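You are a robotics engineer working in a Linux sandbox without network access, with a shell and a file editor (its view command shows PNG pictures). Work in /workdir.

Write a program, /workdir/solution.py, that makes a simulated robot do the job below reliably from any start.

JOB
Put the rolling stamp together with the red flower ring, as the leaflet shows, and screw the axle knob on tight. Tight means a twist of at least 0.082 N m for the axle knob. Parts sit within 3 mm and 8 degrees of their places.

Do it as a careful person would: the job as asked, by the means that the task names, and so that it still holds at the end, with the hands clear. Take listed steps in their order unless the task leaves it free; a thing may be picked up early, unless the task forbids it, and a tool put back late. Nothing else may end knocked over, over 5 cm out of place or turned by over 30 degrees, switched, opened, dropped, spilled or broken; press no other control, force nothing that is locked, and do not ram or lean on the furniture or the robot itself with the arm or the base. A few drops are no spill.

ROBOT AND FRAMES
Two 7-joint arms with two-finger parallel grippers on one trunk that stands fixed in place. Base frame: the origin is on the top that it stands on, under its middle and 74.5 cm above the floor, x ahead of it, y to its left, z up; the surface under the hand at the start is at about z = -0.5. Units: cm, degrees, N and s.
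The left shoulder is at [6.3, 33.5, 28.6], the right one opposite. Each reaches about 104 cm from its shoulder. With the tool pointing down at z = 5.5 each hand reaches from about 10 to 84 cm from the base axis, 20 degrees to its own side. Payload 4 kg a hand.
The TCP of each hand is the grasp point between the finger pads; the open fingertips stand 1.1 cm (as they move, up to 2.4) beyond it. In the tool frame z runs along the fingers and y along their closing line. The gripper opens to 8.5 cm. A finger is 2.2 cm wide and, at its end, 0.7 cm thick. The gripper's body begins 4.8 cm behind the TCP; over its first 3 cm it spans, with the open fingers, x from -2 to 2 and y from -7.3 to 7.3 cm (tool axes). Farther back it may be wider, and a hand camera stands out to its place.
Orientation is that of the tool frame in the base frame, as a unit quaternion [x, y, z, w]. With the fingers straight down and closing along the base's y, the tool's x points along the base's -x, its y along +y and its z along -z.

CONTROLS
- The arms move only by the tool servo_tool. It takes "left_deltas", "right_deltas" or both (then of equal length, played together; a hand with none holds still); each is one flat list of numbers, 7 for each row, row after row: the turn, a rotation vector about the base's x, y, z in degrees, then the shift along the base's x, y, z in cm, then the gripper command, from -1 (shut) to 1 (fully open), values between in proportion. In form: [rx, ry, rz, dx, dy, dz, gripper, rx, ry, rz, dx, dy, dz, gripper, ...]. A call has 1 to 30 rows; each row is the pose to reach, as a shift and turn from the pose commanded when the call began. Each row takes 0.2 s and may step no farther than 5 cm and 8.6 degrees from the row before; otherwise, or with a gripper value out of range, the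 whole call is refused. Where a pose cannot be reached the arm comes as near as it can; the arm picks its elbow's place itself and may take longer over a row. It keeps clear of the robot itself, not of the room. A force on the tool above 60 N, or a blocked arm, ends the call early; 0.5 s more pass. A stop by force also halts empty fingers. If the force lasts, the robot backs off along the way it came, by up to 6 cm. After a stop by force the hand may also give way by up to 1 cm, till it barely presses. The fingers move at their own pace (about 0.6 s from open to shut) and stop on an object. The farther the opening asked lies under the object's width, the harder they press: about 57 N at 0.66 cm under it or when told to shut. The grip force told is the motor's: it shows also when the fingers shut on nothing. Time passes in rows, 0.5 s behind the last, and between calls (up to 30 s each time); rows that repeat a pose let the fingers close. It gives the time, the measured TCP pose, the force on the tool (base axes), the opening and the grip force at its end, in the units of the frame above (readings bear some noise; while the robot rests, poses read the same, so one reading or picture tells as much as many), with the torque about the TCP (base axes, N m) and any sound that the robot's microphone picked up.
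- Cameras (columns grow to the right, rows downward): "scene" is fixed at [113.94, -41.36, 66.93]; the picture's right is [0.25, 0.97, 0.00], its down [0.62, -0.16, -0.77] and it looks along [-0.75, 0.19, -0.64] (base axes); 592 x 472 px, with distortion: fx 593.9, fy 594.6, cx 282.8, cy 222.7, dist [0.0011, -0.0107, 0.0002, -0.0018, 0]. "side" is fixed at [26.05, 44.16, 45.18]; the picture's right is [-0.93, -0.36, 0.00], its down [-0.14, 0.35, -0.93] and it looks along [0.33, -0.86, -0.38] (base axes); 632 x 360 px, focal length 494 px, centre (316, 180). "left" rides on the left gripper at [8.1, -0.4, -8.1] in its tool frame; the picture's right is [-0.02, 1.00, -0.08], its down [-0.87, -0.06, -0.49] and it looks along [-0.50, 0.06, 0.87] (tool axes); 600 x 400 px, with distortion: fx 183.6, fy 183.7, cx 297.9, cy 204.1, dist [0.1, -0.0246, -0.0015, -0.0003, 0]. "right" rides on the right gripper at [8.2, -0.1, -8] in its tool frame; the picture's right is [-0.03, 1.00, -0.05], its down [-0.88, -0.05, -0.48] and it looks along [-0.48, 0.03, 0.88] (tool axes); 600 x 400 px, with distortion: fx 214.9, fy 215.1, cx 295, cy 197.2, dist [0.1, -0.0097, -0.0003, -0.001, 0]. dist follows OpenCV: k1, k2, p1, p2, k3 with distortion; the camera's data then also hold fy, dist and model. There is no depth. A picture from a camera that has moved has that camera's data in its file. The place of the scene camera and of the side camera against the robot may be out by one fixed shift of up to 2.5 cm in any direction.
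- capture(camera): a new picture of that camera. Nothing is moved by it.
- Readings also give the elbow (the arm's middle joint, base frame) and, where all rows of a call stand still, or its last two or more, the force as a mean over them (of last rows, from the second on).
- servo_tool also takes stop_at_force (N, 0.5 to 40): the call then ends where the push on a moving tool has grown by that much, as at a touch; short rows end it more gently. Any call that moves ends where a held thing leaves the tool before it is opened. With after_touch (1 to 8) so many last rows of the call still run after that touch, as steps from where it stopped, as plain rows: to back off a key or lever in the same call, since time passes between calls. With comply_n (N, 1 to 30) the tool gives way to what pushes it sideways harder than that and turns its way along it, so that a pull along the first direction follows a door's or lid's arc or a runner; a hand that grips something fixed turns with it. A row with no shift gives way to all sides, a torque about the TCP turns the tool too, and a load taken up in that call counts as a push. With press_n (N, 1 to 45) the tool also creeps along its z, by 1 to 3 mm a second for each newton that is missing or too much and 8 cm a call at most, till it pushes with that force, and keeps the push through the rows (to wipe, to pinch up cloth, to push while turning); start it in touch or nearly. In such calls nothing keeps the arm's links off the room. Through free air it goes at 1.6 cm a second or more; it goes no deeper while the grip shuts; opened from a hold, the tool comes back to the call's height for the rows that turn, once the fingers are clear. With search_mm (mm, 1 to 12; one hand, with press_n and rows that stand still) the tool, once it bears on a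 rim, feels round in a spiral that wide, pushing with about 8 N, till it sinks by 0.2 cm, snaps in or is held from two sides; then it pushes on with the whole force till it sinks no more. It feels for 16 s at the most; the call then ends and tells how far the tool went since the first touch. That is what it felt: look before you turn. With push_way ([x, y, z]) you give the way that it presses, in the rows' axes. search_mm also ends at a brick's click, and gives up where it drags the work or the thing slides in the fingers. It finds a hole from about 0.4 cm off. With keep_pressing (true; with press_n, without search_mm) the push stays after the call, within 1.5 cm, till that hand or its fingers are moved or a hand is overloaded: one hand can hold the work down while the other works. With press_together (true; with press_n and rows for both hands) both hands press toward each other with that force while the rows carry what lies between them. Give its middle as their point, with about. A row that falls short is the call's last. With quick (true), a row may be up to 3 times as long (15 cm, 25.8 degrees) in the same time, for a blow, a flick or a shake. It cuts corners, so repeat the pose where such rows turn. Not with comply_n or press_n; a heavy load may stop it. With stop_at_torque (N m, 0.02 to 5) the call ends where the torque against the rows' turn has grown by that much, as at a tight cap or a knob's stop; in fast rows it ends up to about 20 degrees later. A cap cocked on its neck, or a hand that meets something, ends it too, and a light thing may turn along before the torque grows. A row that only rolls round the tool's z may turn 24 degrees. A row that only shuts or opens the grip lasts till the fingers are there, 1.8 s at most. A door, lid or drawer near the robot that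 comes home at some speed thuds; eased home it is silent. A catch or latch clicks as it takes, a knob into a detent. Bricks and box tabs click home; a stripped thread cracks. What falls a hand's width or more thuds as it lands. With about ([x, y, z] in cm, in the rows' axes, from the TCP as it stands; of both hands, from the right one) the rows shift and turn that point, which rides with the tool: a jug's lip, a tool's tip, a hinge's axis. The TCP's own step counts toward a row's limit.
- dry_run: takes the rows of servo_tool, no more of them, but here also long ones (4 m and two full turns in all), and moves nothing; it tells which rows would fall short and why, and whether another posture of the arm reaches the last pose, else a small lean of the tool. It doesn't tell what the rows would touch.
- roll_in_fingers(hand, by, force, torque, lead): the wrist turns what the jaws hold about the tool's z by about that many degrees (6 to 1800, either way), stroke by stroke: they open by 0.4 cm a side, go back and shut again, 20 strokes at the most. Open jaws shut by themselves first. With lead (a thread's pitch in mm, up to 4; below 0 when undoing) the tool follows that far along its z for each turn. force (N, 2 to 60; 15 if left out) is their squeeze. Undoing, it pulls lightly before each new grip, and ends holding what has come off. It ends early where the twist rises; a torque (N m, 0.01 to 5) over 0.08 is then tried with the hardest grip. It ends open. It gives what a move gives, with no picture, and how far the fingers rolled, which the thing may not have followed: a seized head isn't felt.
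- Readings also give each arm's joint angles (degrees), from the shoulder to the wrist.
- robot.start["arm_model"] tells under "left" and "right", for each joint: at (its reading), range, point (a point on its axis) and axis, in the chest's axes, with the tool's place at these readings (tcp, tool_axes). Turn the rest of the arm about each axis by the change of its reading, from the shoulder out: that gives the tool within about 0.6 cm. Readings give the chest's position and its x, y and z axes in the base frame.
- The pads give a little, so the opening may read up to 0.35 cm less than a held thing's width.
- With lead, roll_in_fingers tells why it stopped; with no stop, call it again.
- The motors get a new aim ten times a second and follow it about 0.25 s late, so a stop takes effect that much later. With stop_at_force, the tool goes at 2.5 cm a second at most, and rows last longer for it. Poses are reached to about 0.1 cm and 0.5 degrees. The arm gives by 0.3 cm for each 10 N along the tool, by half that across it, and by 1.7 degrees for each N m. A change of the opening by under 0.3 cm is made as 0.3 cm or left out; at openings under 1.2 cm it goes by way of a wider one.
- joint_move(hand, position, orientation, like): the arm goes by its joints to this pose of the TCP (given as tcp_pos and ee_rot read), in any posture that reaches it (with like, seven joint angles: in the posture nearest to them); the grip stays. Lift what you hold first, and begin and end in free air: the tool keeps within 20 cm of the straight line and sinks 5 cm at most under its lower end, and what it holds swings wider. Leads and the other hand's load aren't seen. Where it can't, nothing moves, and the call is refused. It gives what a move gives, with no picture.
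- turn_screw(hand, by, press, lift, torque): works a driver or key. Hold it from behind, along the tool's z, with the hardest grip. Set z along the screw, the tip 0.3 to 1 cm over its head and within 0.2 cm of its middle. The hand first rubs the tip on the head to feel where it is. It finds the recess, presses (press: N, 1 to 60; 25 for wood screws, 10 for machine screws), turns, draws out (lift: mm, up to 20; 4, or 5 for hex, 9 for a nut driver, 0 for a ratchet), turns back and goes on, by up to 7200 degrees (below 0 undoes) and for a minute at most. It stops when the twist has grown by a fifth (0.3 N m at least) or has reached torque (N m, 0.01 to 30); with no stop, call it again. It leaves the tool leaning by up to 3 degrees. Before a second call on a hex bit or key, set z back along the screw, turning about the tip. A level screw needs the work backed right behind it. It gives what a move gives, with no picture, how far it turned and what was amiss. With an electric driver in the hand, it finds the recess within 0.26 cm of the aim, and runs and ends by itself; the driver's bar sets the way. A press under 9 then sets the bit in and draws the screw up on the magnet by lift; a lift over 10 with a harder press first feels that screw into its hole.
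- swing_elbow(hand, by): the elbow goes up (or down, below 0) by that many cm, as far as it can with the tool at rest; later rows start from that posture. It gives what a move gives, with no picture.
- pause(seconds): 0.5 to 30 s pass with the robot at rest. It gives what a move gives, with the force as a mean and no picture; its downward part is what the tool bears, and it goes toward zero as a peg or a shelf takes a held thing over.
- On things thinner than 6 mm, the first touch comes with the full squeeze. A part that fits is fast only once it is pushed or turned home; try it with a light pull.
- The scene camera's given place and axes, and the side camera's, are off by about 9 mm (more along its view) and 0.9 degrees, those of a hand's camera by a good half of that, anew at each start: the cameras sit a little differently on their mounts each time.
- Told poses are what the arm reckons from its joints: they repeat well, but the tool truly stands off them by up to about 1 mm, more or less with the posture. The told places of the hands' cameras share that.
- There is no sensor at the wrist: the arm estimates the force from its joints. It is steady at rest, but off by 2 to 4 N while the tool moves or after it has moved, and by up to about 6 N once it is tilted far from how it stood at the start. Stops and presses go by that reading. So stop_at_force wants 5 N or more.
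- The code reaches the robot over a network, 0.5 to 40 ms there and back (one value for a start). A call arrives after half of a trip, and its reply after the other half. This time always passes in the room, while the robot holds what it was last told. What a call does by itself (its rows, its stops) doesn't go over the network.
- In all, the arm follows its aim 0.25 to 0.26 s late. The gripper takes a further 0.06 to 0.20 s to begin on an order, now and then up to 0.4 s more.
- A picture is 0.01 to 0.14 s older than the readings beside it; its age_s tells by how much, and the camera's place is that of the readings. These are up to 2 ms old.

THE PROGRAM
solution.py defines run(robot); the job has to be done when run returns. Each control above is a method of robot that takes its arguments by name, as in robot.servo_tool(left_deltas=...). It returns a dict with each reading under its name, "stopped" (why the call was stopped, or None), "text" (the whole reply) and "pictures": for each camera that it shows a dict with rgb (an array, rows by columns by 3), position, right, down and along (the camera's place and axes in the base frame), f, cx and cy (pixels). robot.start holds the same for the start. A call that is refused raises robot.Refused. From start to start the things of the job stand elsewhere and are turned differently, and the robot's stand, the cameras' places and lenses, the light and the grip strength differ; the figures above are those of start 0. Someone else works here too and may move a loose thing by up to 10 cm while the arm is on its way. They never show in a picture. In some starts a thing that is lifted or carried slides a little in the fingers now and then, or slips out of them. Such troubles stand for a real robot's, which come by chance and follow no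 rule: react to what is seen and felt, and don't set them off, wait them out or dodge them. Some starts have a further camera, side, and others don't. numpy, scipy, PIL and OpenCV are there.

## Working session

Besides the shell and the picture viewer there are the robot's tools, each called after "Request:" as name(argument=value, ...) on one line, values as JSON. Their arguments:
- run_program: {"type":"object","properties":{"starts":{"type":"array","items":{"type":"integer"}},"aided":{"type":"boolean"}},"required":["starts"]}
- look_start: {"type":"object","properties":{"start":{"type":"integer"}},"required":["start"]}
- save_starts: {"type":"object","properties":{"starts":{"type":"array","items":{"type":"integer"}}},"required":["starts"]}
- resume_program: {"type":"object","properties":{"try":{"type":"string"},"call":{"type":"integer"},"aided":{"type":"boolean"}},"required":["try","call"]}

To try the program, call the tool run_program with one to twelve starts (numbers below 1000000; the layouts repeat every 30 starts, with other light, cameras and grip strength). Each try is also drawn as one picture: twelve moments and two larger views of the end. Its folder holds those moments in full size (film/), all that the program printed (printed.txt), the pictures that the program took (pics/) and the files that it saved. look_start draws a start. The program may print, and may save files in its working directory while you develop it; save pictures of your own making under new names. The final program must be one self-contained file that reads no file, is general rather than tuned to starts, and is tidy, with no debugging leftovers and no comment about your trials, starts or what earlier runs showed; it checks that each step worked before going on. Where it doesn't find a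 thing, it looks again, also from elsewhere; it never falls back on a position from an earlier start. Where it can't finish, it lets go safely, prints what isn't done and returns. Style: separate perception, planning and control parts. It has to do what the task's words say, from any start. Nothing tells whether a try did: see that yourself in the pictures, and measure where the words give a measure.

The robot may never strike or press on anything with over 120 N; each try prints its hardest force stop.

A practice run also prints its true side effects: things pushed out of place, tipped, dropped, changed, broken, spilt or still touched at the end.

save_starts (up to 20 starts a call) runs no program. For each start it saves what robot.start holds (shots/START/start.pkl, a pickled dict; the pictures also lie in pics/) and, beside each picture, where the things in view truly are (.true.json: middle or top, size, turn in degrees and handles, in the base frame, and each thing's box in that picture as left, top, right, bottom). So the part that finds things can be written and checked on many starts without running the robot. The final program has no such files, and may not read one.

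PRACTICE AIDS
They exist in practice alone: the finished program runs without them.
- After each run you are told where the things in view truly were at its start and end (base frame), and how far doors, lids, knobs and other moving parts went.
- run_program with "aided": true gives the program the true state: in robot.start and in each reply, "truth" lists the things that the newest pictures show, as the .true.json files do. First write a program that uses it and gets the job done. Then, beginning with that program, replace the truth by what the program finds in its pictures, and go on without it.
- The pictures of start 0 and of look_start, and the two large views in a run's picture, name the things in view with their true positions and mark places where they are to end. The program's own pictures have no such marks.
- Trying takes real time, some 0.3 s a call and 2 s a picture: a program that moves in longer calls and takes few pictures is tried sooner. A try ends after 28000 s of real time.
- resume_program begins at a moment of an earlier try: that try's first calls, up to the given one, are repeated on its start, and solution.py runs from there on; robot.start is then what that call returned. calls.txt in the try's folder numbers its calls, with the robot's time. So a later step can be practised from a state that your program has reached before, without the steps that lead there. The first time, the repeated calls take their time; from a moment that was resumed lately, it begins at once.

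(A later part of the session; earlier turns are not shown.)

```bash
cd /workdir && ls && ls src runs && cat src/a_head.py src/b_things.py
```

```text
__pycache__
build.py
dbg.py
dev_collect.py
devlib.py
lay.py
meas.pkl
meas.py
mont.py
pics
runs
shots
sol.py
solution.py
src
start0
v
runs:
003_start0
004_start9
005_start9
006_start9
007_start9
008_start9
009_start9
010_start9
011_start9
012_start9
013_start0
013_start21
013_start3
014_start31
014_start32
014_start34
014_start35
014_start36
014_start37
014_start38
014_start39
014_start40
014_start41
014_start42
014_start43
015_start44
015_start45
015_start46
015_start47
015_start48
015_start49
015_start50
015_start51
015_start52
015_start53
015_start54
015_start55

src:
a_head.py
b_things.py
c_vision.py
d_search.py
e_planning.py
g_control.py
"""Put the rolling stamp together with the red flower ring and screw its axle knob tight.

Units are cm, degrees, N and N m, in the robot's base frame unless said otherwise.
The parts of this file: things (what is known of them), perception, planning, control, the job.
"""
import copy
import itertools
from dataclasses import dataclass, field, replace

import cv2
import numpy as np
from scipy.ndimage import map_coordinates
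from scipy.optimize import least_squares
from scipy.spatial.transform import Rotation

UP = np.array([0.0, 0.0, 1.0])


class Trouble(Exception):
    """A step did not work out."""


def vec(*values):
    return np.array(values, float)


def norm(v):
    return np.linalg.norm(v, axis=-1)


def way(angle):
    """The level unit vector at this angle from the x axis."""
    return vec(np.cos(np.radians(angle)), np.sin(np.radians(angle)), 0)


def bearing(v):
    return np.degrees(np.arctan2(v[1], v[0]))


def wrap(angle):
    return (angle + 180) % 360 - 180


def turn(rotation_vector):
    return cv2.Rodrigues(np.radians(np.asarray(rotation_vector, float)))[0]


def turn_vector(matrix):
    return Rotation.from_matrix(matrix).as_rotvec(degrees=True)


def angle_between(a, b):
    return np.degrees(np.arccos(np.clip(a @ b / norm(a) / norm(b), -1, 1)))


@dataclass(frozen=True)
class Frame:
    """The place of a rigid thing: its origin, and its axes as columns."""
    at: np.ndarray
    axes: np.ndarray = field(default_factory=lambda: np.eye(3))

    @staticmethod
    def level(at, yaw=0.0):
        return Frame(np.array(at, float), turn(yaw * UP))

    @property
    def yaw(self):
        return bearing(self.axes[:, 0])

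    @property
    def tilt(self):
        return angle_between(self.axes[:, 2], UP)

    def out(self, points):
        return np.asarray(points) @ self.axes.T + self.at

    def into(self, points):
        return (np.asarray(points) - self.at) @ self.axes

    def shifted(self, by):
        return Frame(self.at + by, self.axes)

    def inverse(self):
        return Frame(-self.at @ self.axes, self.axes.T)

    def __matmul__(self, other):
        return Frame(self.out(other.at), self.axes @ other.axes)


# ======================================================================================
# Things
# ======================================================================================

@dataclass(frozen=True)
class Shape:
    """A body in its own frame (z up from the middle of its foot).

    tubes: (outer radius, bore radius, bottom, top), round about z.
    bars: (x from, x to, half width, bottom, top, corner radius), along x.
    """
    tubes: tuple
    bars: tuple = ()

    @property
    def radius(self):
        return max(tube[0] for tube in self.tubes)

    @property
    def height(self):
        return max(tube[3] for tube in self.tubes)

    def raised(self, by):
        return Shape(tuple((r, bore, z0 + by, z1 + by) for r, bore, z0, z1 in self.tubes))

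    def __add__(self, other):
        return Shape(self.tubes + other.tubes, self.bars + other.bars)


@dataclass(frozen=True)
class Part:
    name: str
    shape: Shape
    seat: float = 0.0       # height of its foot above the handle's when it is in place
    width: float = 0.0      # where the fingers take it
    tips: float = 0.0       # height of the fingertips above its foot
    squeeze: float = 0.0    # how far under its width the jaws are set


AXLE_RADIUS, AXLE_TOP = 0.4, 6.65
HANDLE = Part('handle', Shape(((2.2, 0, 0, 0.5), (AXLE_RADIUS, 0, 0.5, AXLE_TOP)),
                              ((1.9, 6.5, 1.1, 0, 0.5, 0.0), (6.5, 17.5, 1.4, 0, 3.2, 0.6))),
              width=2.8, tips=0.7, squeeze=0.5)
SPACER = Part('spacer', Shape(((1.06, 0.46, 0, 1.0),)), 0.5, 2.12, 0.2, 0.45)
DRUM = Part('drum', Shape(((2.43, 0, 0, 0.4), (2.1, 0.43, 0.4, 3.1))), 1.5, 4.2, 1.4, 0.45)
RING = Part('flower ring', Shape(((2.65, 2.15, 0, 2.6),)), 1.9, 5.3, 1.2, 0.15)
DISC = Part('side disc', Shape(((2.44, 0, 0, 0.3), (1.1, 0.43, 0.3, 1.2))), 4.6, 2.2, 0.45, 0.45)
KNOB = Part('axle knob', Shape(((1.4, 0.4, 0, 1.3),)), 5.85, 2.8, 0.25, 0.45)
SPARE_RING = Part('dot ring', RING.shape)
ASSEMBLY_ORDER = (SPACER, DRUM, RING, DISC, KNOB)

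BOARD_HALF, BOARD_THICKNESS = vec(27.5, 13.0), 0.7
LEAFLET_HALF_WIDTH, LEAFLET_LENGTH, LEAFLET_LEAN, LEAFLET_DEPTH = 21.0, 30.0, 28.0, 19.3
LEAFLET_PRINT = (   # dark spots on its face: cm to the right of its middle, and up from its foot
    (-19.3, 25.8), (-9.4, 25.8), (0.6, 25.8), (10.6, 25.8), (-19.3, 12.6), (-9.4, 12.6), (-1.7, 12.7),
    (18.4, 26.0), (-15, 19.2), (-13, 19.6), (-11.5, 19.9), (-5, 20.8), (5, 20.3), (14, 21), (16, 21),
    (-16.5, 2.0), (-13.5, 2.0), (-5.1, 7.7), (1.8, 6.8), (5, 7.3), (7, 7.6), (8.7, 7.9), (11.7, 6.6),
    (15, 6.6), (17, 6.6), (18.8, 6.6))


def fingertip_reach(opening):
    """How far the fingertips stand beyond the TCP; they swing on links of 5.7 cm."""
    return np.sqrt(5.7 ** 2 - ((opening - 1.3) / 2) ** 2) - 3.27
```

```bash
cd /workdir && cat src/c_vision.py src/d_search.py
```

```text
# ======================================================================================
# Perception: pictures, outlines and fits
# ======================================================================================

def nearest(image, pixels):
    index = np.rint(pixels).astype(int)
    return image[np.clip(index[..., 1], 0, image.shape[0] - 1), np.clip(index[..., 0], 0, image.shape[1] - 1)]


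def blur(image, pixels):
    return cv2.GaussianBlur(image, (0, 0), pixels)


class Mount:
    """How a camera truly sits against its told place: a turn and a shift in its own axes."""

    def __init__(self):
        self.error = np.zeros(6)


class View:
    """A picture with its camera, and a map of the direction and distinctness of its edges."""

    def __init__(self, picture, mount=None, tool=None, opening=None):
        u, _, v = np.linalg.svd(np.array([picture['right'], picture['down'], picture['along']]).T)
        self.told = Frame(np.array(picture['position'], float), u @ v)
        self.focal = vec(picture['f'], picture.get('fy', picture['f']))
        self.centre = vec(picture['cx'], picture['cy'])
        self.distortion = picture.get('dist', np.zeros(5))
        self.mount = mount or Mount()
        self.tool = tool
        self.doubt = 2.5 if tool is None else 0.6   # how far off, in cm, it may place a thing
        self.rgb = blur(np.asarray(picture['rgb'], np.float32), 0.7)
        self.tones = np.log(self.rgb + 25)
        self.edges = self._edge_map()
        self.clear = np.ones(self.rgb.shape[:2], np.uint8)
        self.clear[:3] = self.clear[-3:] = self.clear[:, :3] = self.clear[:, -3:] = 0
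        if tool is not None:
            self._mask_fingers(opening)

    @property
    def camera(self):
        return self.told @ Frame(self.mount.error[3:], turn(self.mount.error[:3]))

    def project(self, points):
        """Pixels of these points; far outside the picture for those the lens does not cover."""
        local = self.camera.into(points)
        depth = np.maximum(local[..., 2], 1e-3)
        x, y = local[..., 0] / depth, local[..., 1] / depth
        k1, k2, p1, p2, k3 = self.distortion
        r2 = np.minimum(x * x + y * y, 3.5)
        gain = 1 + r2 * (k1 + r2 * (k2 + r2 * k3))
        bent = np.stack([x * gain + 2 * p1 * x * y + p2 * (r2 + 2 * x * x),
                         y * gain + 2 * p2 * x * y + p1 * (r2 + 2 * y * y)], -1)
        return np.clip(bent * self.focal + self.centre, -5000, 5000)

    def normals(self, points, tangents):
        """Pixels of these edge points, and the unit normals of the edges there."""
        pixels = self.project(points)
        along = self.project(points + 0.02 * tangents) - pixels
        along /= norm(along)[..., None] + 1e-9
        return pixels, along[..., ::-1] * (1, -1)

    def scale(self, point):
        """Pixels for each cm at this point."""
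        return self.focal[0] / max(self.camera.into(point)[2], 1.0)

    def sees(self, pixels):
        return nearest(self.clear, pixels) > 0

    def colours(self, pixels):
        return np.stack([map_coordinates(self.rgb[..., channel], [pixels[..., 1], pixels[..., 0]],
                                         order=1, mode='nearest') for channel in range(3)], -1)

    def edge_support(self, pixels, normals):
        """1 on a distinct edge with this normal, -1 on one across it, 0 where there is none."""
        edges = nearest(self.edges, pixels)
        nx, ny = normals[..., 0], normals[..., 1]
        return edges[..., 0] * (nx * nx - ny * ny) + edges[..., 1] * 2 * nx * ny

    def _edge_map(self):
        gx, gy = cv2.Scharr(self.tones, -1, 1, 0) / 32, cv2.Scharr(self.tones, -1, 0, 1) / 32
        xx, yy, xy = (gx * gx).sum(2), (gy * gy).sum(2), (gx * gy).sum(2)
        energy = xx + yy
        floor = max(4 * np.median(energy), 0.012 ** 2)
        divisor = np.maximum(energy, 0.6 * cv2.dilate(energy, np.ones((3, 3)))) + floor
        return np.dstack([xx - yy, 2 * xy]) / divisor[..., None]

    def _mask_fingers(self, opening):
        tip, inner = fingertip_reach(opening), opening / 2
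        pad = ((-1.2, 1.2), (inner - 0.05, inner + 0.85), (tip - 3.8, tip + 0.1))
        link = ((-1.5, 1.5), (inner - 0.4, inner + 3.3), (tip - 6.5, tip - 3.4))
        knuckle = ((-2.0, 2.0), (0.0, 7.5), (-8.0, -6.0))
        for box, side in itertools.product((pad, link, knuckle), (1, -1)):
            corners = np.array(list(itertools.product(*(np.linspace(*span, 4) for span in box))))
            pixels = self.project(self.tool.out(corners * (1, side, 1)))
            cv2.fillConvexPoly(self.clear, cv2.convexHull(np.rint(pixels).astype(np.int32)), 0)


def inside(shape, points):
    """Which of these points, given in the shape's frame, lie in its material."""
    x, y, z = np.moveaxis(points, -1, 0)
    radial = np.hypot(x, y)
    result = np.zeros(z.shape, bool)
    for radius, bore, z0, z1 in shape.tubes:
        result |= (radial < radius - 0.02) & (radial > bore + 0.02) & (z > z0) & (z < z1 - 0.02)
    for x0, x1, half, z0, z1, corner in shape.bars:
        beyond = np.stack([abs(x - (x0 + x1) / 2) - (x1 - x0) / 2, abs(y) - half,
                           abs(z - (z0 + z1) / 2) - (z1 - z0) / 2], -1) + corner + 0.05
        result |= norm(np.maximum(beyond, 0)) <= corner
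    return result


def tube_edges(tube, eye, scale):
    """The edges of a tube that face the eye, each as (points, tangents, outward directions)."""
    radius, bore, z0, z1 = tube
    off_axis = norm(eye[:2])
    wall_pixels = scale * (z1 - z0) * off_axis / norm(eye - z1 * UP)
    facing, averted = (z1, z0) if eye[2] > (z0 + z1) / 2 else (z0, z1)
    for r, z, kind in ((radius, facing, 'rim'), (radius, averted, 'foot'), (bore, facing, 'bore')):
        angles = np.linspace(0, 2 * np.pi, int(min(max(2.5 * r * scale, 16), 72)), endpoint=False)
        outward = np.stack([np.cos(angles), np.sin(angles), 0 * angles], -1)
        wall_seen = outward @ eye > radius
        keep = {'rim': ~wall_seen | (wall_pixels > 4), 'foot': wall_seen,
                'bore': np.full(len(angles), bore > 0)}[kind]
        yield r * outward[keep] + z * UP, np.cross(UP, outward[keep]), outward[keep], kind == 'bore'
    if off_axis > radius and wall_pixels > 4:
        heights = np.linspace(z0, z1, int(min(wall_pixels / 2.5, 20)) + 2)[1:-1, None]
        for side in (1, -1):
            outward = way(bearing(eye) + side * np.degrees(np.arccos(radius / off_axis)))
            ones = np.ones_like(heights)
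            yield radius * outward + heights * UP, ones * UP, ones * outward, False


def bar_edges(bar, eye):
    """The two long edges of a bar as the eye sees them."""
    x0, x1, half, z0, z1, corner = bar
    angles = np.radians(np.arange(5, 360, 10))
    outward = np.stack([0 * angles, np.cos(angles), np.sin(angles)], -1)
    section = (np.sign(outward) * (0, half - corner, (z1 - z0) / 2 - corner) + corner * outward
               + (z0 + z1) / 2 * UP)
    sight = np.arctan2(section[:, 1] - eye[1], eye[2] - section[:, 2])
    steps = np.arange(x0 + corner + 0.4, x1 - corner, 0.4)[:, None]
    ones = np.ones_like(steps)
    for k in (sight.argmin(), sight.argmax()):
        sideways = vec(0, np.sign(section[k, 1]), 0)
        yield section[k] + steps * (1, 0, 0), ones * (1, 0, 0), ones * sideways, False


@dataclass
class Outline:
    """Points on the edges of a shape that a view shows, in the shape's frame."""
    points: np.ndarray
    tangents: np.ndarray
    outward: np.ndarray
    group: np.ndarray       # edges of one group grow or shrink together

    @staticmethod
    def of(shape, place, view):
        eye = place.into(view.camera.at)
        scale = view.scale(place.out(shape.height / 2 * UP))
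        solids = ([tube_edges(tube, eye, scale) for tube in shape.tubes]
                  + [bar_edges(bar, eye) for bar in shape.bars])
        edges = [(points, tangents, outward, np.full(len(points), 2 * k + is_bore))
                 for k, solid in enumerate(solids) for points, tangents, outward, is_bore in solid]
        whole = Outline(*(np.concatenate(column) for column in zip(*edges)))
        rays = (eye - whole.points) / norm(eye - whole.points)[:, None]
        marched = whole.points[:, None] + np.arange(0.08, 9, 0.12)[:, None] * rays[:, None]
        return whole.only(~inside(shape, marched).any(1))

    def only(self, keep):
        return Outline(self.points[keep], self.tangents[keep], self.outward[keep], self.group[keep])

    def seen(self, place, view):
        return view.normals(place.out(self.points), self.tangents @ place.axes.T)


def support(shape, place, view):
    """How well the picture's edges bear out the shape at this place, from about 0 to 1."""
    pixels, normals = Outline.of(shape, place, view).seen(place, view)
    seen = view.sees(pixels)
    return (view.edge_support(pixels, normals) * seen).sum() / max(seen.sum(), len(seen) / 2, 1)


def best_shift(view, pixels, normals, reach):
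    """The shift in the picture, up to reach pixels, that lays an outline best on its edges."""
    steps = np.arange(-int(reach), int(reach) + 1)
    shifts = np.stack(np.meshgrid(steps, steps), -1)
    moved = pixels + shifts[:, :, None]
    score = (view.edge_support(moved, normals) * view.sees(moved)).mean(-1)
    score = blur(score, 0.7) - 0.05 * (norm(shifts) / max(reach, 1)) ** 2
    return shifts.reshape(-1, 2)[score.argmax()]


def find_edges(view, pixels, normals, reach):
    """The nearby edge along each normal: its pixel, and its weight (0 where there is none)."""
    steps = np.arange(-reach - 0.75, reach + 0.76, 0.25)
    profile = view.colours(pixels[:, None] + steps[:, None] * normals[:, None])
    slope, steps = norm(profile[:, 6:] - profile[:, :-6]) / 1.5, steps[3:-3]
    peaks = (slope[:, 1:-1] >= slope[:, :-2]) & (slope[:, 1:-1] > slope[:, 2:])
    best = (peaks * slope[:, 1:-1] * np.exp(-(steps[1:-1] / reach) ** 2)).argmax(1) + 1
    before, top, after = (slope[np.arange(len(best)), best + k] for k in (-1, 0, 1))
    offset = steps[best] + 0.125 * np.clip((after - before) / (2 * top - before - after + 1e-6), -1, 1)
    found = pixels + offset[:, None] * normals
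    aligned = np.clip(view.edge_support(found, normals) * 1.5, 0, 1)
    return found, peaks.any(1) * view.sees(found) * aligned * top / np.hypot(top, 5.0)


def fit(shape, place, views, slack, search=1.2, mount=None):
    """Move a shape till its outlines lie on the edges of all views.

    slack: the spread of the first guess along and about the axes of the base (3 shifts, 3 turns).
    search: how far off, in cm, an outline is sought in each picture.
    mount: a camera mount to be corrected along with it.
    Returns the place, and the support for it in the worst of the views.
    """
    groups = 2 * (len(shape.tubes) + len(shape.bars))
    spread = np.r_[slack, [0.04] * groups, [0.7] * 3 + [0.5] * 3 if mount else []]
    state = np.zeros(len(spread))
    if mount:
        state[-6:] = mount.error / spread[-6:]

    def apply(state):
        values = state * spread
        if mount:
            mount.error = values[-6:]
        return Frame(place.at + values[:3], turn(values[3:6]) @ place.axes), values[6:6 + groups]

    def model(outline, moved, growth):
        return moved.out(outline.points + growth[outline.group, None] * outline.outward)

    def misfit(state):
        moved, growth = apply(state)
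        errors = np.concatenate([
            ((view.project(model(outline, moved, growth)) - found) * normals).sum(1) * weight
            for view, outline, found, normals, weight in matches]) / noise
        return np.r_[np.sign(errors) * np.sqrt(np.log1p(errors ** 2)), state]

    for shift_reach, edge_reach, noise in ((search, 0, 3.0), (0.2, 2.5, 1.0), (0, 2.0, 0.6), (0, 1.5, 0.5)):
        moved, growth = apply(state)
        matches = []
        for view in views:
            outline = Outline.of(shape, moved, view)
            found, normals = view.normals(model(outline, moved, growth), outline.tangents @ moved.axes.T)
            weight = np.ones(len(found))
            if shift_reach:
                reach = min(shift_reach * view.scale(moved.at), 35)
                found = found + best_shift(view, found, normals, reach)
            if edge_reach:
                found, weight = find_edges(view, found, normals, edge_reach)
            matches.append((view, outline, found, normals, weight))
        state = least_squares(misfit, state, method='lm', max_nfev=8 * len(state)).x
    moved, _ = apply(state)
    return moved, min(support(shape, moved, view) for view in views)


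# ======================================================================================
# Perception: finding things on the table
# ======================================================================================

class Plan:
    """A level grid on which pictures are laid out to search them for a figure."""

    def __init__(self, frame, half, cell):
        self.cell = cell
        x, y = np.meshgrid(*(np.arange(-h, h + cell / 2, cell) for h in half))
        self.points = frame.out(np.stack([x, y, 0 * x], -1))

    def pixels(self, view, height=0.0):
        return view.project(self.points + height * UP).astype(np.float32)

    def steps(self, view):
        """The direction of a view's colour steps along x and y, weak ones shortened."""
        pixels = self.pixels(view)
        seen = view.sees(pixels).astype(np.float32)
        tones = cv2.remap(view.tones, pixels, None, cv2.INTER_LINEAR)
        tones -= 0.6 * tones.mean(2, keepdims=True)
        gy, gx = np.gradient(blur(tones, 1.2), axis=(0, 1))
        gain = cv2.erode(seen, np.ones((5, 5))) / np.sqrt((gx * gx + gy * gy).sum(2) + 0.015 ** 2)
        return gx * gain[..., None], gy * gain[..., None], seen

    def edges(self, view, height):
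        """A view's edge map as it lies on the plane at this height, and where the view sees it."""
        pixels = self.pixels(view, height)
        c, s = np.moveaxis(cv2.remap(view.edges, pixels, None, cv2.INTER_LINEAR), -1, 0)
        angle = np.arctan2(s, c) / 2
        normal = np.stack([np.cos(angle), np.sin(angle)], -1)
        gy, gx = ((change * normal).sum(-1) for change in np.gradient(pixels, axis=(0, 1)))
        seen = view.sees(pixels).astype(np.float32)
        strength = seen * np.hypot(c, s) / (gx * gx + gy * gy + 1e-9)
        return strength * (gx * gx - gy * gy), strength * 2 * gx * gy, seen

    def gather(self, layer, offsets, weights=1.0):
        """For each grid point, the weighted sum of the layer at these offsets from it."""
        cells = np.rint(offsets[:, 1::-1] / self.cell).astype(int)
        reach = abs(cells).max()
        kernel = np.zeros((2 * reach + 1,) * 2, np.float32)
        np.add.at(kernel, tuple((cells + reach).T), weights)
        return cv2.filter2D(layer, -1, kernel, borderType=cv2.BORDER_CONSTANT)

    def pool(self, views, sums, counts, least):
        """The mean of a score over several views, each allowed to be a little off."""
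        windows = (np.ones((2 * int(view.doubt / self.cell) + 1,) * 2) for view in views)
        total = sum(0.8 * cv2.dilate(summed, window) + 0.2 * summed for summed, window in zip(sums, windows))
        return total / (sum(counts) + least)


def segments(*ends, step=1.0):
    """Points and tangents along straight lines, each given by its two ends."""
    lines = [np.linspace(a, b, int(norm(vec(*b) - a) / step) + 1) for a, b in ends]
    tangents = [np.broadcast_to((line[-1] - line[0]) / norm(line[-1] - line[0]), line.shape) for line in lines]
    return np.concatenate(lines), np.concatenate(tangents)


def board_outline(step):
    corners = [(*(BOARD_HALF * signs), 0) for signs in ((1, 1), (-1, 1), (-1, -1), (1, -1))]
    return segments(*zip(corners, corners[1:] + corners[:1]), step=step)


def find_board(views):
    """The board's top (its x axis pointing back to the robot), and a score for it.

    The board is the rectangle with one and the same colour step all round it.
    """
    plan = Plan(Frame.level((50, 0, 0)), (65, 100), 0.5)
    layers = [plan.steps(view) for view in views]
    points, tangents = board_outline(0.5)
    weights = 1 + abs(tangents[:, 1])
    best = -np.inf, None
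    for yaw in np.arange(90, 270, 2.0):
        axes = turn(yaw * UP)
        offsets, (nx, ny, _) = points @ axes.T, (np.cross(UP, tangents) @ axes.T).T * weights
        sums = [norm(plan.gather(gx, offsets, nx) + plan.gather(gy, offsets, ny)) for gx, gy, _ in layers]
        score = plan.pool(views, sums, [plan.gather(seen, offsets, weights) for *_, seen in layers], sum(weights))
        if score.max() > best[0]:
            best = score.max(), Frame(plan.points.reshape(-1, 3)[score.argmax()], axes)
    return best[::-1]


def on_leaflet(x, up):
    """A point of the leaflet's face, in a frame in the middle of its front foot."""
    return x, up * np.sin(np.radians(LEAFLET_LEAN)), up * np.cos(np.radians(LEAFLET_LEAN))


def find_leaflet(board, views):
    """The leaflet, which stands at one of the board's long sides, and a score for it."""
    spots = np.array([on_leaflet(*spot) for spot in LEAFLET_PRINT])
    half = LEAFLET_HALF_WIDTH
    lines, tangents = segments(
        *[(on_leaflet(-half, up), on_leaflet(half, up)) for up in (0.3, 14.2, 27.3, LEAFLET_LENGTH)],
        *[(on_leaflet(x, 1), on_leaflet(x, 27)) for x in (-half, -10, 0, 10, half)], step=3.0)
    origins = np.array([(x, y, 0) for x in np.arange(-26, 26.1, 0.75) for y in np.arange(11, 33.1, 0.75)])
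    layers = []
    for view in views:
        brightness = view.tones[..., 0] + view.tones[..., 1]
        darkness = np.clip(blur(cv2.dilate(brightness, np.ones((19, 19))), 4) - blur(brightness, 3), 0, 1.2)
        soft = copy.copy(view)
        soft.edges = blur(view.edges, 2.0) - blur(view.edges, 10)
        layers.append((soft, darkness - blur(darkness, 15)))
    best = -np.inf, None
    for side, swing in itertools.product((0, 180), np.arange(-28, 28.1, 2)):
        feet = (board @ Frame.level(-BOARD_THICKNESS * UP, side)).out(origins)
        axes, score = turn((board.yaw + side + swing) * UP), 0
        for view, darkness in layers:
            pixels = view.project(feet[:, None] + spots @ axes.T)
            found = (nearest(darkness, pixels) * view.sees(pixels)).mean(1)
            pixels, normals = view.normals(feet[:, None] + lines @ axes.T, tangents @ axes.T)
            found += (view.edge_support(pixels, normals) * view.sees(pixels)).mean(1)
            score = score + found * ((view.camera.at - feet) @ np.cross(axes[:, 0], axes @ on_leaflet(0, 1)) > 0)
        if score.max() > best[0]:
            best = score.max(), Frame(feet[score.argmax()], axes)
    return best[::-1]
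```

```bash
cd /workdir && cat src/e_planning.py src/g_control.py dev_collect.py
```

```text
# ======================================================================================
# Planning: reach, clearance and routes
# ======================================================================================

UPPER_ARM, FOREARM, HAND_LENGTH = 42.08, 31.43, 30.94
FINGERS_DOWN = np.diag([1.0, -1.0, -1.0])
HIGH = 34.0     # a TCP height at which the hand clears everything on the table


@dataclass(frozen=True)
class Pose:
    """A TCP pose: the camera's side faces the heading, and the fingers point tilt degrees that way."""
    at: np.ndarray
    heading: float
    tilt: float = 0.0
    roll: float = 0.0

    @property
    def frame(self):
        return Frame(self.at, turn(self.heading * UP) @ turn((0, -self.tilt, 0)) @ FINGERS_DOWN
                     @ turn(self.roll * UP))

    @staticmethod
    def placing(in_tool, point, heading, tilt=0.0):
        """The pose that brings a point given in the tool's frame to this point."""
        pose = Pose(np.zeros(3), heading, tilt)
        return pose.shifted(point - pose.frame.out(in_tool))

    def shifted(self, by):
        return replace(self, at=self.at + by)

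    def at_height(self, z):
        return self.shifted((z - self.at[2]) * UP)

    def blend(self, other, share):
        return Pose(*(a + share * (b - a) for a, b in zip(vars(self).values(), vars(other).values())))


def straight(start, goal, step=4.0, turn_step=8.0):
    """Poses from start (left out) to goal, no farther apart than the steps."""
    turning = abs(goal.roll - start.roll) + np.hypot(goal.heading - start.heading, goal.tilt - start.tilt)
    count = int(max(norm(goal.at - start.at) / step, turning / turn_step) - 1e-6) + 1
    return [start.blend(goal, k / count) for k in range(1, count + 1)]


def hand_balls(opening):
    """The hand as balls (x, y, z, radius) in the tool's frame."""
    tip, inner = fingertip_reach(opening), opening / 2
    half = [(x, inner + 0.4, tip - back, 0.45) for x in (-0.7, 0, 0.7) for back in (0.45, 1.3, 2.2, 3.1)]
    half += [(0, inner + 1.5, tip - 5.1, 1.8), (0, 4.2 + opening / 8, -7.0, 2.2), (5.5, 2.5, -15.5, 3)]
    middle = [(0, 0, -10.5, 4.3), (8.4, 0, -9.0, 3.0), (-5.3, 0, -8.8, 3.0), (0, 0, -17, 4.8), (0, 0, -24, 5)]
    return np.array(half + [(x, -y, z, r) for x, y, z, r in half] + middle)


class Limb:
    """The geometry of one arm that keeps its elbow up."""

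    def __init__(self, shoulder):
        self.shoulder = shoulder

    def azimuth(self, point):
        return bearing(point - self.shoulder)

    def distance(self, point):
        return norm((point - self.shoulder)[:2])

    def joints(self, tool):
        """The wrist and the elbow for this tool frame."""
        wrist = tool.out(-HAND_LENGTH * UP)
        span = wrist - self.shoulder
        cosine = (UPPER_ARM ** 2 + span @ span - FOREARM ** 2) / (2 * UPPER_ARM * norm(span))
        rise = np.arcsin(span[2] / norm(span)) + np.arccos(np.clip(cosine, -1, 1))
        return wrist, self.shoulder + UPPER_ARM * (np.cos(rise) * way(bearing(span)) + np.sin(rise) * UP)

    def slack(self, pose):
        """About how many cm the pose lies inside the arm's reach; below 0 it is outside."""
        tool = pose.frame
        wrist, elbow = self.joints(tool)
        span, azimuth = norm(wrist - self.shoulder), self.azimuth(wrist)
        return min(72.0 - span, span - 26.0, (112 - angle_between(wrist - elbow, tool.axes[:, 2])) / 2,
                   (elbow - self.shoulder) @ way(azimuth) + 1,
                   (140 - abs(pose.heading - pose.roll - azimuth)) / 2)

    def within_reach(self, pose):
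        """The pose itself, or the nearest one in reach towards or away from the shoulder."""
        outward = way(self.azimuth(pose.at))
        shifts = sorted(range(-40, 31), key=abs)
        return next((moved for moved in (pose.shifted(d * outward) for d in shifts)
                     if self.slack(moved) >= 0), pose)

    def balls(self, pose, opening):
        """Hand and arm as balls in the base frame."""
        tool = pose.frame
        wrist, elbow = self.joints(tool)
        hand = hand_balls(opening)
        links = np.r_[np.linspace(wrist, elbow, 6), np.linspace(elbow, self.shoulder, 7)[1:-1]]
        return np.r_[np.c_[tool.out(hand[:, :3]), hand[:, 3]], np.c_[links, np.full(len(links), 5.5)]]

    def swing(self, start, goal):
        """Poses from start to goal on an arc about the shoulder."""
        ends = [(self.azimuth(p.at), self.distance(p.at)) for p in (start, goal)]
        poses = straight(start, goal, step=3.0, turn_step=7.0)
        polar = np.linspace(*ends, len(poses) + 1)[1:]
        return [self.within_reach(replace(pose, at=vec(*(self.shoulder + r * way(a))[:2], pose.at[2])))
                for pose, (a, r) in zip(poses[:-1], polar)] + [goal]


def posts(shape, place):
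    """A thing as upright posts (x, y, radius, top)."""
    if place.tilt > 30:
        return [(*place.out(shape.height / 2 * UP)[:2], shape.radius + 0.6, place.at[2] + shape.radius + 0.5)]
    result = [(*place.at[:2], r, place.at[2] + top + r * np.sin(np.radians(place.tilt)))
              for r, _, _, top in shape.tubes]
    for x0, x1, half, _, top, _ in shape.bars:
        result += [(*place.out((x, 0, 0))[:2], half, place.at[2] + top)
                   for x in np.linspace(x0 + 1, x1 - 1, int(x1 - x0))]
    return result


@dataclass
class Obstacles:
    """What a hand has to keep clear of, each with its margin included."""
    floor: float
    posts: np.ndarray
    balls: np.ndarray
    leaflet: Frame = None

    def clearance(self, balls):
        centres, radii = balls[:, :3], balls[:, 3]
        aside = norm(centres[:, None, :2] - self.posts[:, :2]) - self.posts[:, 2]
        above = centres[:, 2:] - self.posts[:, 3]
        to_posts = np.where((aside > 0) & (above > 0), np.hypot(aside, above), np.maximum(aside, above))
        gaps = [to_posts.min(1), (norm(centres[:, None] - self.balls[:, :3]) - self.balls[:, 3]).min(1),
                np.where(radii > 1, centres[:, 2] - self.floor, np.inf)]
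        if self.leaflet is not None:
            x, y, z = self.leaflet.into(centres).T
            lean = np.radians(LEAFLET_LEAN)
            sides = np.stack([abs(x) - LEAFLET_HALF_WIDTH, z * np.sin(lean) - y * np.cos(lean),
                              z - LEAFLET_LENGTH * np.cos(lean), y + 0.19 * z - LEAFLET_DEPTH])
            gaps.append(sides.max(0) - 1.5)
        return (np.min(gaps, 0) - radii).min()


def route(limb, start, goal, obstacles, opening, load=(), lowest=0.0):
    """Poses of a clear way from start to goal, as low as can be but over lowest; None if there is none.

    load: balls in the tool's frame for what the hand holds.
    """
    def clearance(pose):
        carried = [np.r_[pose.frame.out(ball[:3]), ball[3]] for ball in load]
        return obstacles.clearance(np.vstack([limb.balls(pose, opening)] + carried))

    ends = [(pose.at, min(clearance(pose) - 0.1, 0.5)) for pose in (start, goal)]
    least_slack = min(limb.slack(start), limb.slack(goal), 0) - 0.5

    def passable(pose):
        needed = min([0.5] + [allowed for at, allowed in ends if norm((pose.at - at)[:2]) < 5])
        return limb.slack(pose) >= least_slack and clearance(pose) >= needed

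    for height in (lowest, lowest + 4, lowest + 10, HIGH - 6, HIGH, HIGH + 6):
        up, over = (limb.within_reach(p.at_height(height)) if p.at[2] < height else p for p in (start, goal))
        for crossing in (straight, limb.swing):
            corners = [start, up, *crossing(up, over), goal]
            legs = [(a, b) for a, b in zip(corners, corners[1:]) if a is not b]
            if all(passable(pose) for a, b in legs for pose in straight(a, b, step=2.0)):
                return [pose for a, b in legs for pose in straight(a, b, step=4.5, turn_step=8.4)]
    return None


def attitudes(limb, point, tilts=(0, 10, -10, 20, -20, 30, -30, 40, -40)):
    """Headings and tilts for working at a point, each with its cost, the easiest first."""
    options = [(abs(swing) / 60 + abs(tilt) / 4, limb.azimuth(point) + swing, tilt)
               for swing in range(-120, 121, 15) for tilt in tilts]
    return sorted(options, key=lambda option: option[0])


def room(limb, pose, obstacles, opening):
    """The clearance of the arm at a pose; far below 0 if the pose is out of reach."""
    return obstacles.clearance(limb.balls(pose, opening)) if limb.slack(pose) >= 0 else -9.0


def plan_looks(limb, point, spots, obstacles, opening, lowest):
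    """Poses of one attitude that have the point at each of these spots of the tool's frame."""
    for _, heading, tilt in attitudes(limb, point):
        poses = [Pose.placing(spot, point, heading, tilt) for spot in spots]
        poses = [pose.at_height(max(pose.at[2], lowest)) for pose in poses]
        if all(room(limb, pose, obstacles, opening) >= 1.0 for pose in poses):
            return poses
    return None


# ======================================================================================
# Control: one arm
# ======================================================================================

WIDE_OPEN = 8.5


class Arm:
    """Moves one hand and keeps its latest readings."""

    def __init__(self, robot, side):
        self.robot, self.side, self.reading = robot, side, robot.start
        joints = robot.start['arm_model'][side]['point']
        self.limb = Limb(vec(*joints[0][:2], joints[1][2]) + robot.start['chest position'])
        self.mount = Mount()
        self.aim = self.tool                # what the arm was last told
        self.pose = Pose(self.tool.at, self.tool.yaw)
        self.opening = WIDE_OPEN

    def _read(self, name):
        return np.array(self.reading[f'{self.side}_{name}'], float)

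    @property
    def tool(self):
        return Frame(self._read('tcp_pos'), Rotation.from_quat(self._read('ee_rot')).as_matrix())

    @property
    def width(self):
        return float(self._read('gripper_width'))

    @property
    def force(self):
        return self._read('force')

    @property
    def torque(self):
        return self._read('torque')

    def follow(self, poses, settle=1, **stops):
        """Run through the poses; tells whether the arm got to the last."""
        poses = list(poses) + [poses[-1]] * settle
        for first in range(0, len(poses), 30):
            chunk = poses[first:first + 30]
            rows = [[*turn_vector(frame.axes @ self.aim.axes.T), *(frame.at - self.aim.at),
                     np.clip(self.opening / WIDE_OPEN * 2 - 1, -1, 1)] for frame in (p.frame for p in chunk)]
            self.reading = self.robot.servo_tool(**{f'{self.side}_deltas': np.ravel(rows).tolist()}, **stops)
            self.pose, self.aim = chunk[-1], chunk[-1].frame
            if self.reading['stopped'] or self._miss(self.pose) > 1.0:
                self.pose, self.aim = replace(min(chunk, key=self._miss), at=self.tool.at), self.tool
                return False
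        return True

    def _miss(self, pose):
        return norm(pose.at - self.tool.at) + norm(turn_vector(pose.frame.axes @ self.tool.axes.T)) / 5

    def go(self, pose, step=3.0, settle=1, **stops):
        return self.follow(straight(self.pose, pose, step), settle, **stops)

    def set_jaws(self, opening):
        self.opening = opening
        self.follow([self.pose], settle=2)

    def reset_posture(self, pose):
        """Go to a pose by the joints, ending with the elbow up and the wrist untwisted."""
        azimuth = self.limb.azimuth(pose.at) * (-1 if self.side == 'left' else 1)
        self.reading = self.robot.joint_move(
            hand=self.side, position=pose.at.tolist(), like=[float(azimuth), 15, 0, 80, 0, 70, 0],
            orientation=Rotation.from_matrix(pose.frame.axes).as_quat().tolist())
        self.pose, self.aim = pose, pose.frame

    def look(self):
        picture = self.robot.capture(camera=self.side)['pictures'][self.side]
        return View(picture, self.mount, self.tool, self.width)
import pickle, json
def truth_frames(T):
    out={}
    for n,t in T.items():
        at=vec(*t['centre'][:2],t['foot_top_z'][0])
        if n=='roller handle': at=at-7.65*way(t['yaw'])
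        if n=='project board': at[2]=t['foot_top_z'][1]
        if 'leaflet' in n: at=at-9.65*way(t['yaw']+90)
        out[n]=Frame.level(at,t['yaw'])
    return out
NAMES={'roller handle':HANDLE,'spacer':SPACER,'roller drum':DRUM,'flower ring':RING,'side disc':DISC,'axle knob':KNOB,'dot ring':SPARE_RING}
def run(robot):
    LOG=[]; T={t['name']:t for t in robot.start['truth']}
    def snap(arm,tag,cam=None):
        r=robot.capture(camera=cam or arm.side); T.update({t['name']:t for t in r['truth']})
        LOG.append(dict(tag=tag,pic=r['pictures'][cam or arm.side],r={k:v for k,v in arm.reading.items() if k not in('pictures','truth')},h=arm.side,truth=dict(T)))
    arms={s:Arm(robot,s) for s in('left','right')}
    LOG.append(dict(tag='start',start=robot.start))
    try:
        for a in arms.values():
            az=a.limb.azimuth(a.tool.at); p=a.limb.shoulder+50*way(az); p[2]=HIGH
            a.reset_posture(Pose(p,az,25)); a.follow([a.pose]); snap(a,'overview')
        import sys,os; sys.path.insert(0,'/workdir'); import lay
        for n,t in lay.truth(int(os.getcwd().split('start')[-1])%30).items(): T.setdefault(n,t)
        F=truth_frames(T); board=F['project board']; z0=board.at[2]
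        w,o=sorted(arms.values(),key=lambda a:a.limb.distance(board.at))
        def obst(other):
            P=[p for n,f in F.items() if n in NAMES for p in posts(NAMES[n].shape,f)]+[(0,0,8,100)]+[(*a.limb.shoulder[:2],4.6,20) for a in arms.values()]
            B=other.limb.balls(other.pose,8.5)+(0,0,0,2)
            return Obstacles(z0,np.array(P),B,F['rolling stamp leaflet'])
        az=o.limb.azimuth(o.pose.at); p=o.limb.shoulder+34*way(az); p[2]=HIGH
        o.go(o.limb.within_reach(Pose(p,az)))
        snap(w,'scene','scene')
        def travel(goal):
            R=route(w.limb,w.pose,goal,obst(o),8.5,lowest=z0+9.5)
            if R is None: print('no route',goal); return False
            ok=w.follow(R,settle=2)
            if not ok: print(len(R),ok,(w.tool.at-goal.at).round(2),round(goal.tilt),w._read('joint angles'),w.reading['stopped'])
            return ok
        for x in (24,8,-8,-24):
            pt=board.out((x,0,0)); L=plan_looks(w.limb,pt,[(0,0,18)],obst(o),8.5,z0+12)
            if L is None: print('no look',x); continue
            travel(L[0]); snap(w,'survey')
        F=truth_frames(T)
        cand=[n for n in NAMES if n in F and n not in('spacer',)]
        tg=min(cand,key=lambda n:abs(w.limb.distance(F[n].at)-46)+max(0,22+F['rolling stamp leaflet'].into(F[n].at)[1])); pt=F[tg].at
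        az=w.limb.azimuth(pt)
        for dh,tilt,spot in [(-80,0,(7,8,11)),(-80,0,(0,-7,11)),(-40,0,(4,0,11)),(0,0,(8,0,22)),(0,22,(0,6,12)),(0,22,(8,-6,12)),(0,0,(8,0,11)),(0,0,(-2,0,11)),(0,-22,(8,6,12)),(0,-22,(0,-6,12)),(40,0,(4,0,11)),(80,0,(0,7,11)),(80,0,(7,-8,11))]:
            g=Pose.placing(vec(*spot),pt,az+dh,tilt); g=g.at_height(max(g.at[2],z0+10))
            if room(w.limb,g,obst(o),8.5)<1: continue
            if travel(g): snap(w,'cal '+tg)
    finally:
        pickle.dump(LOG,open('log.pkl','wb'))
```

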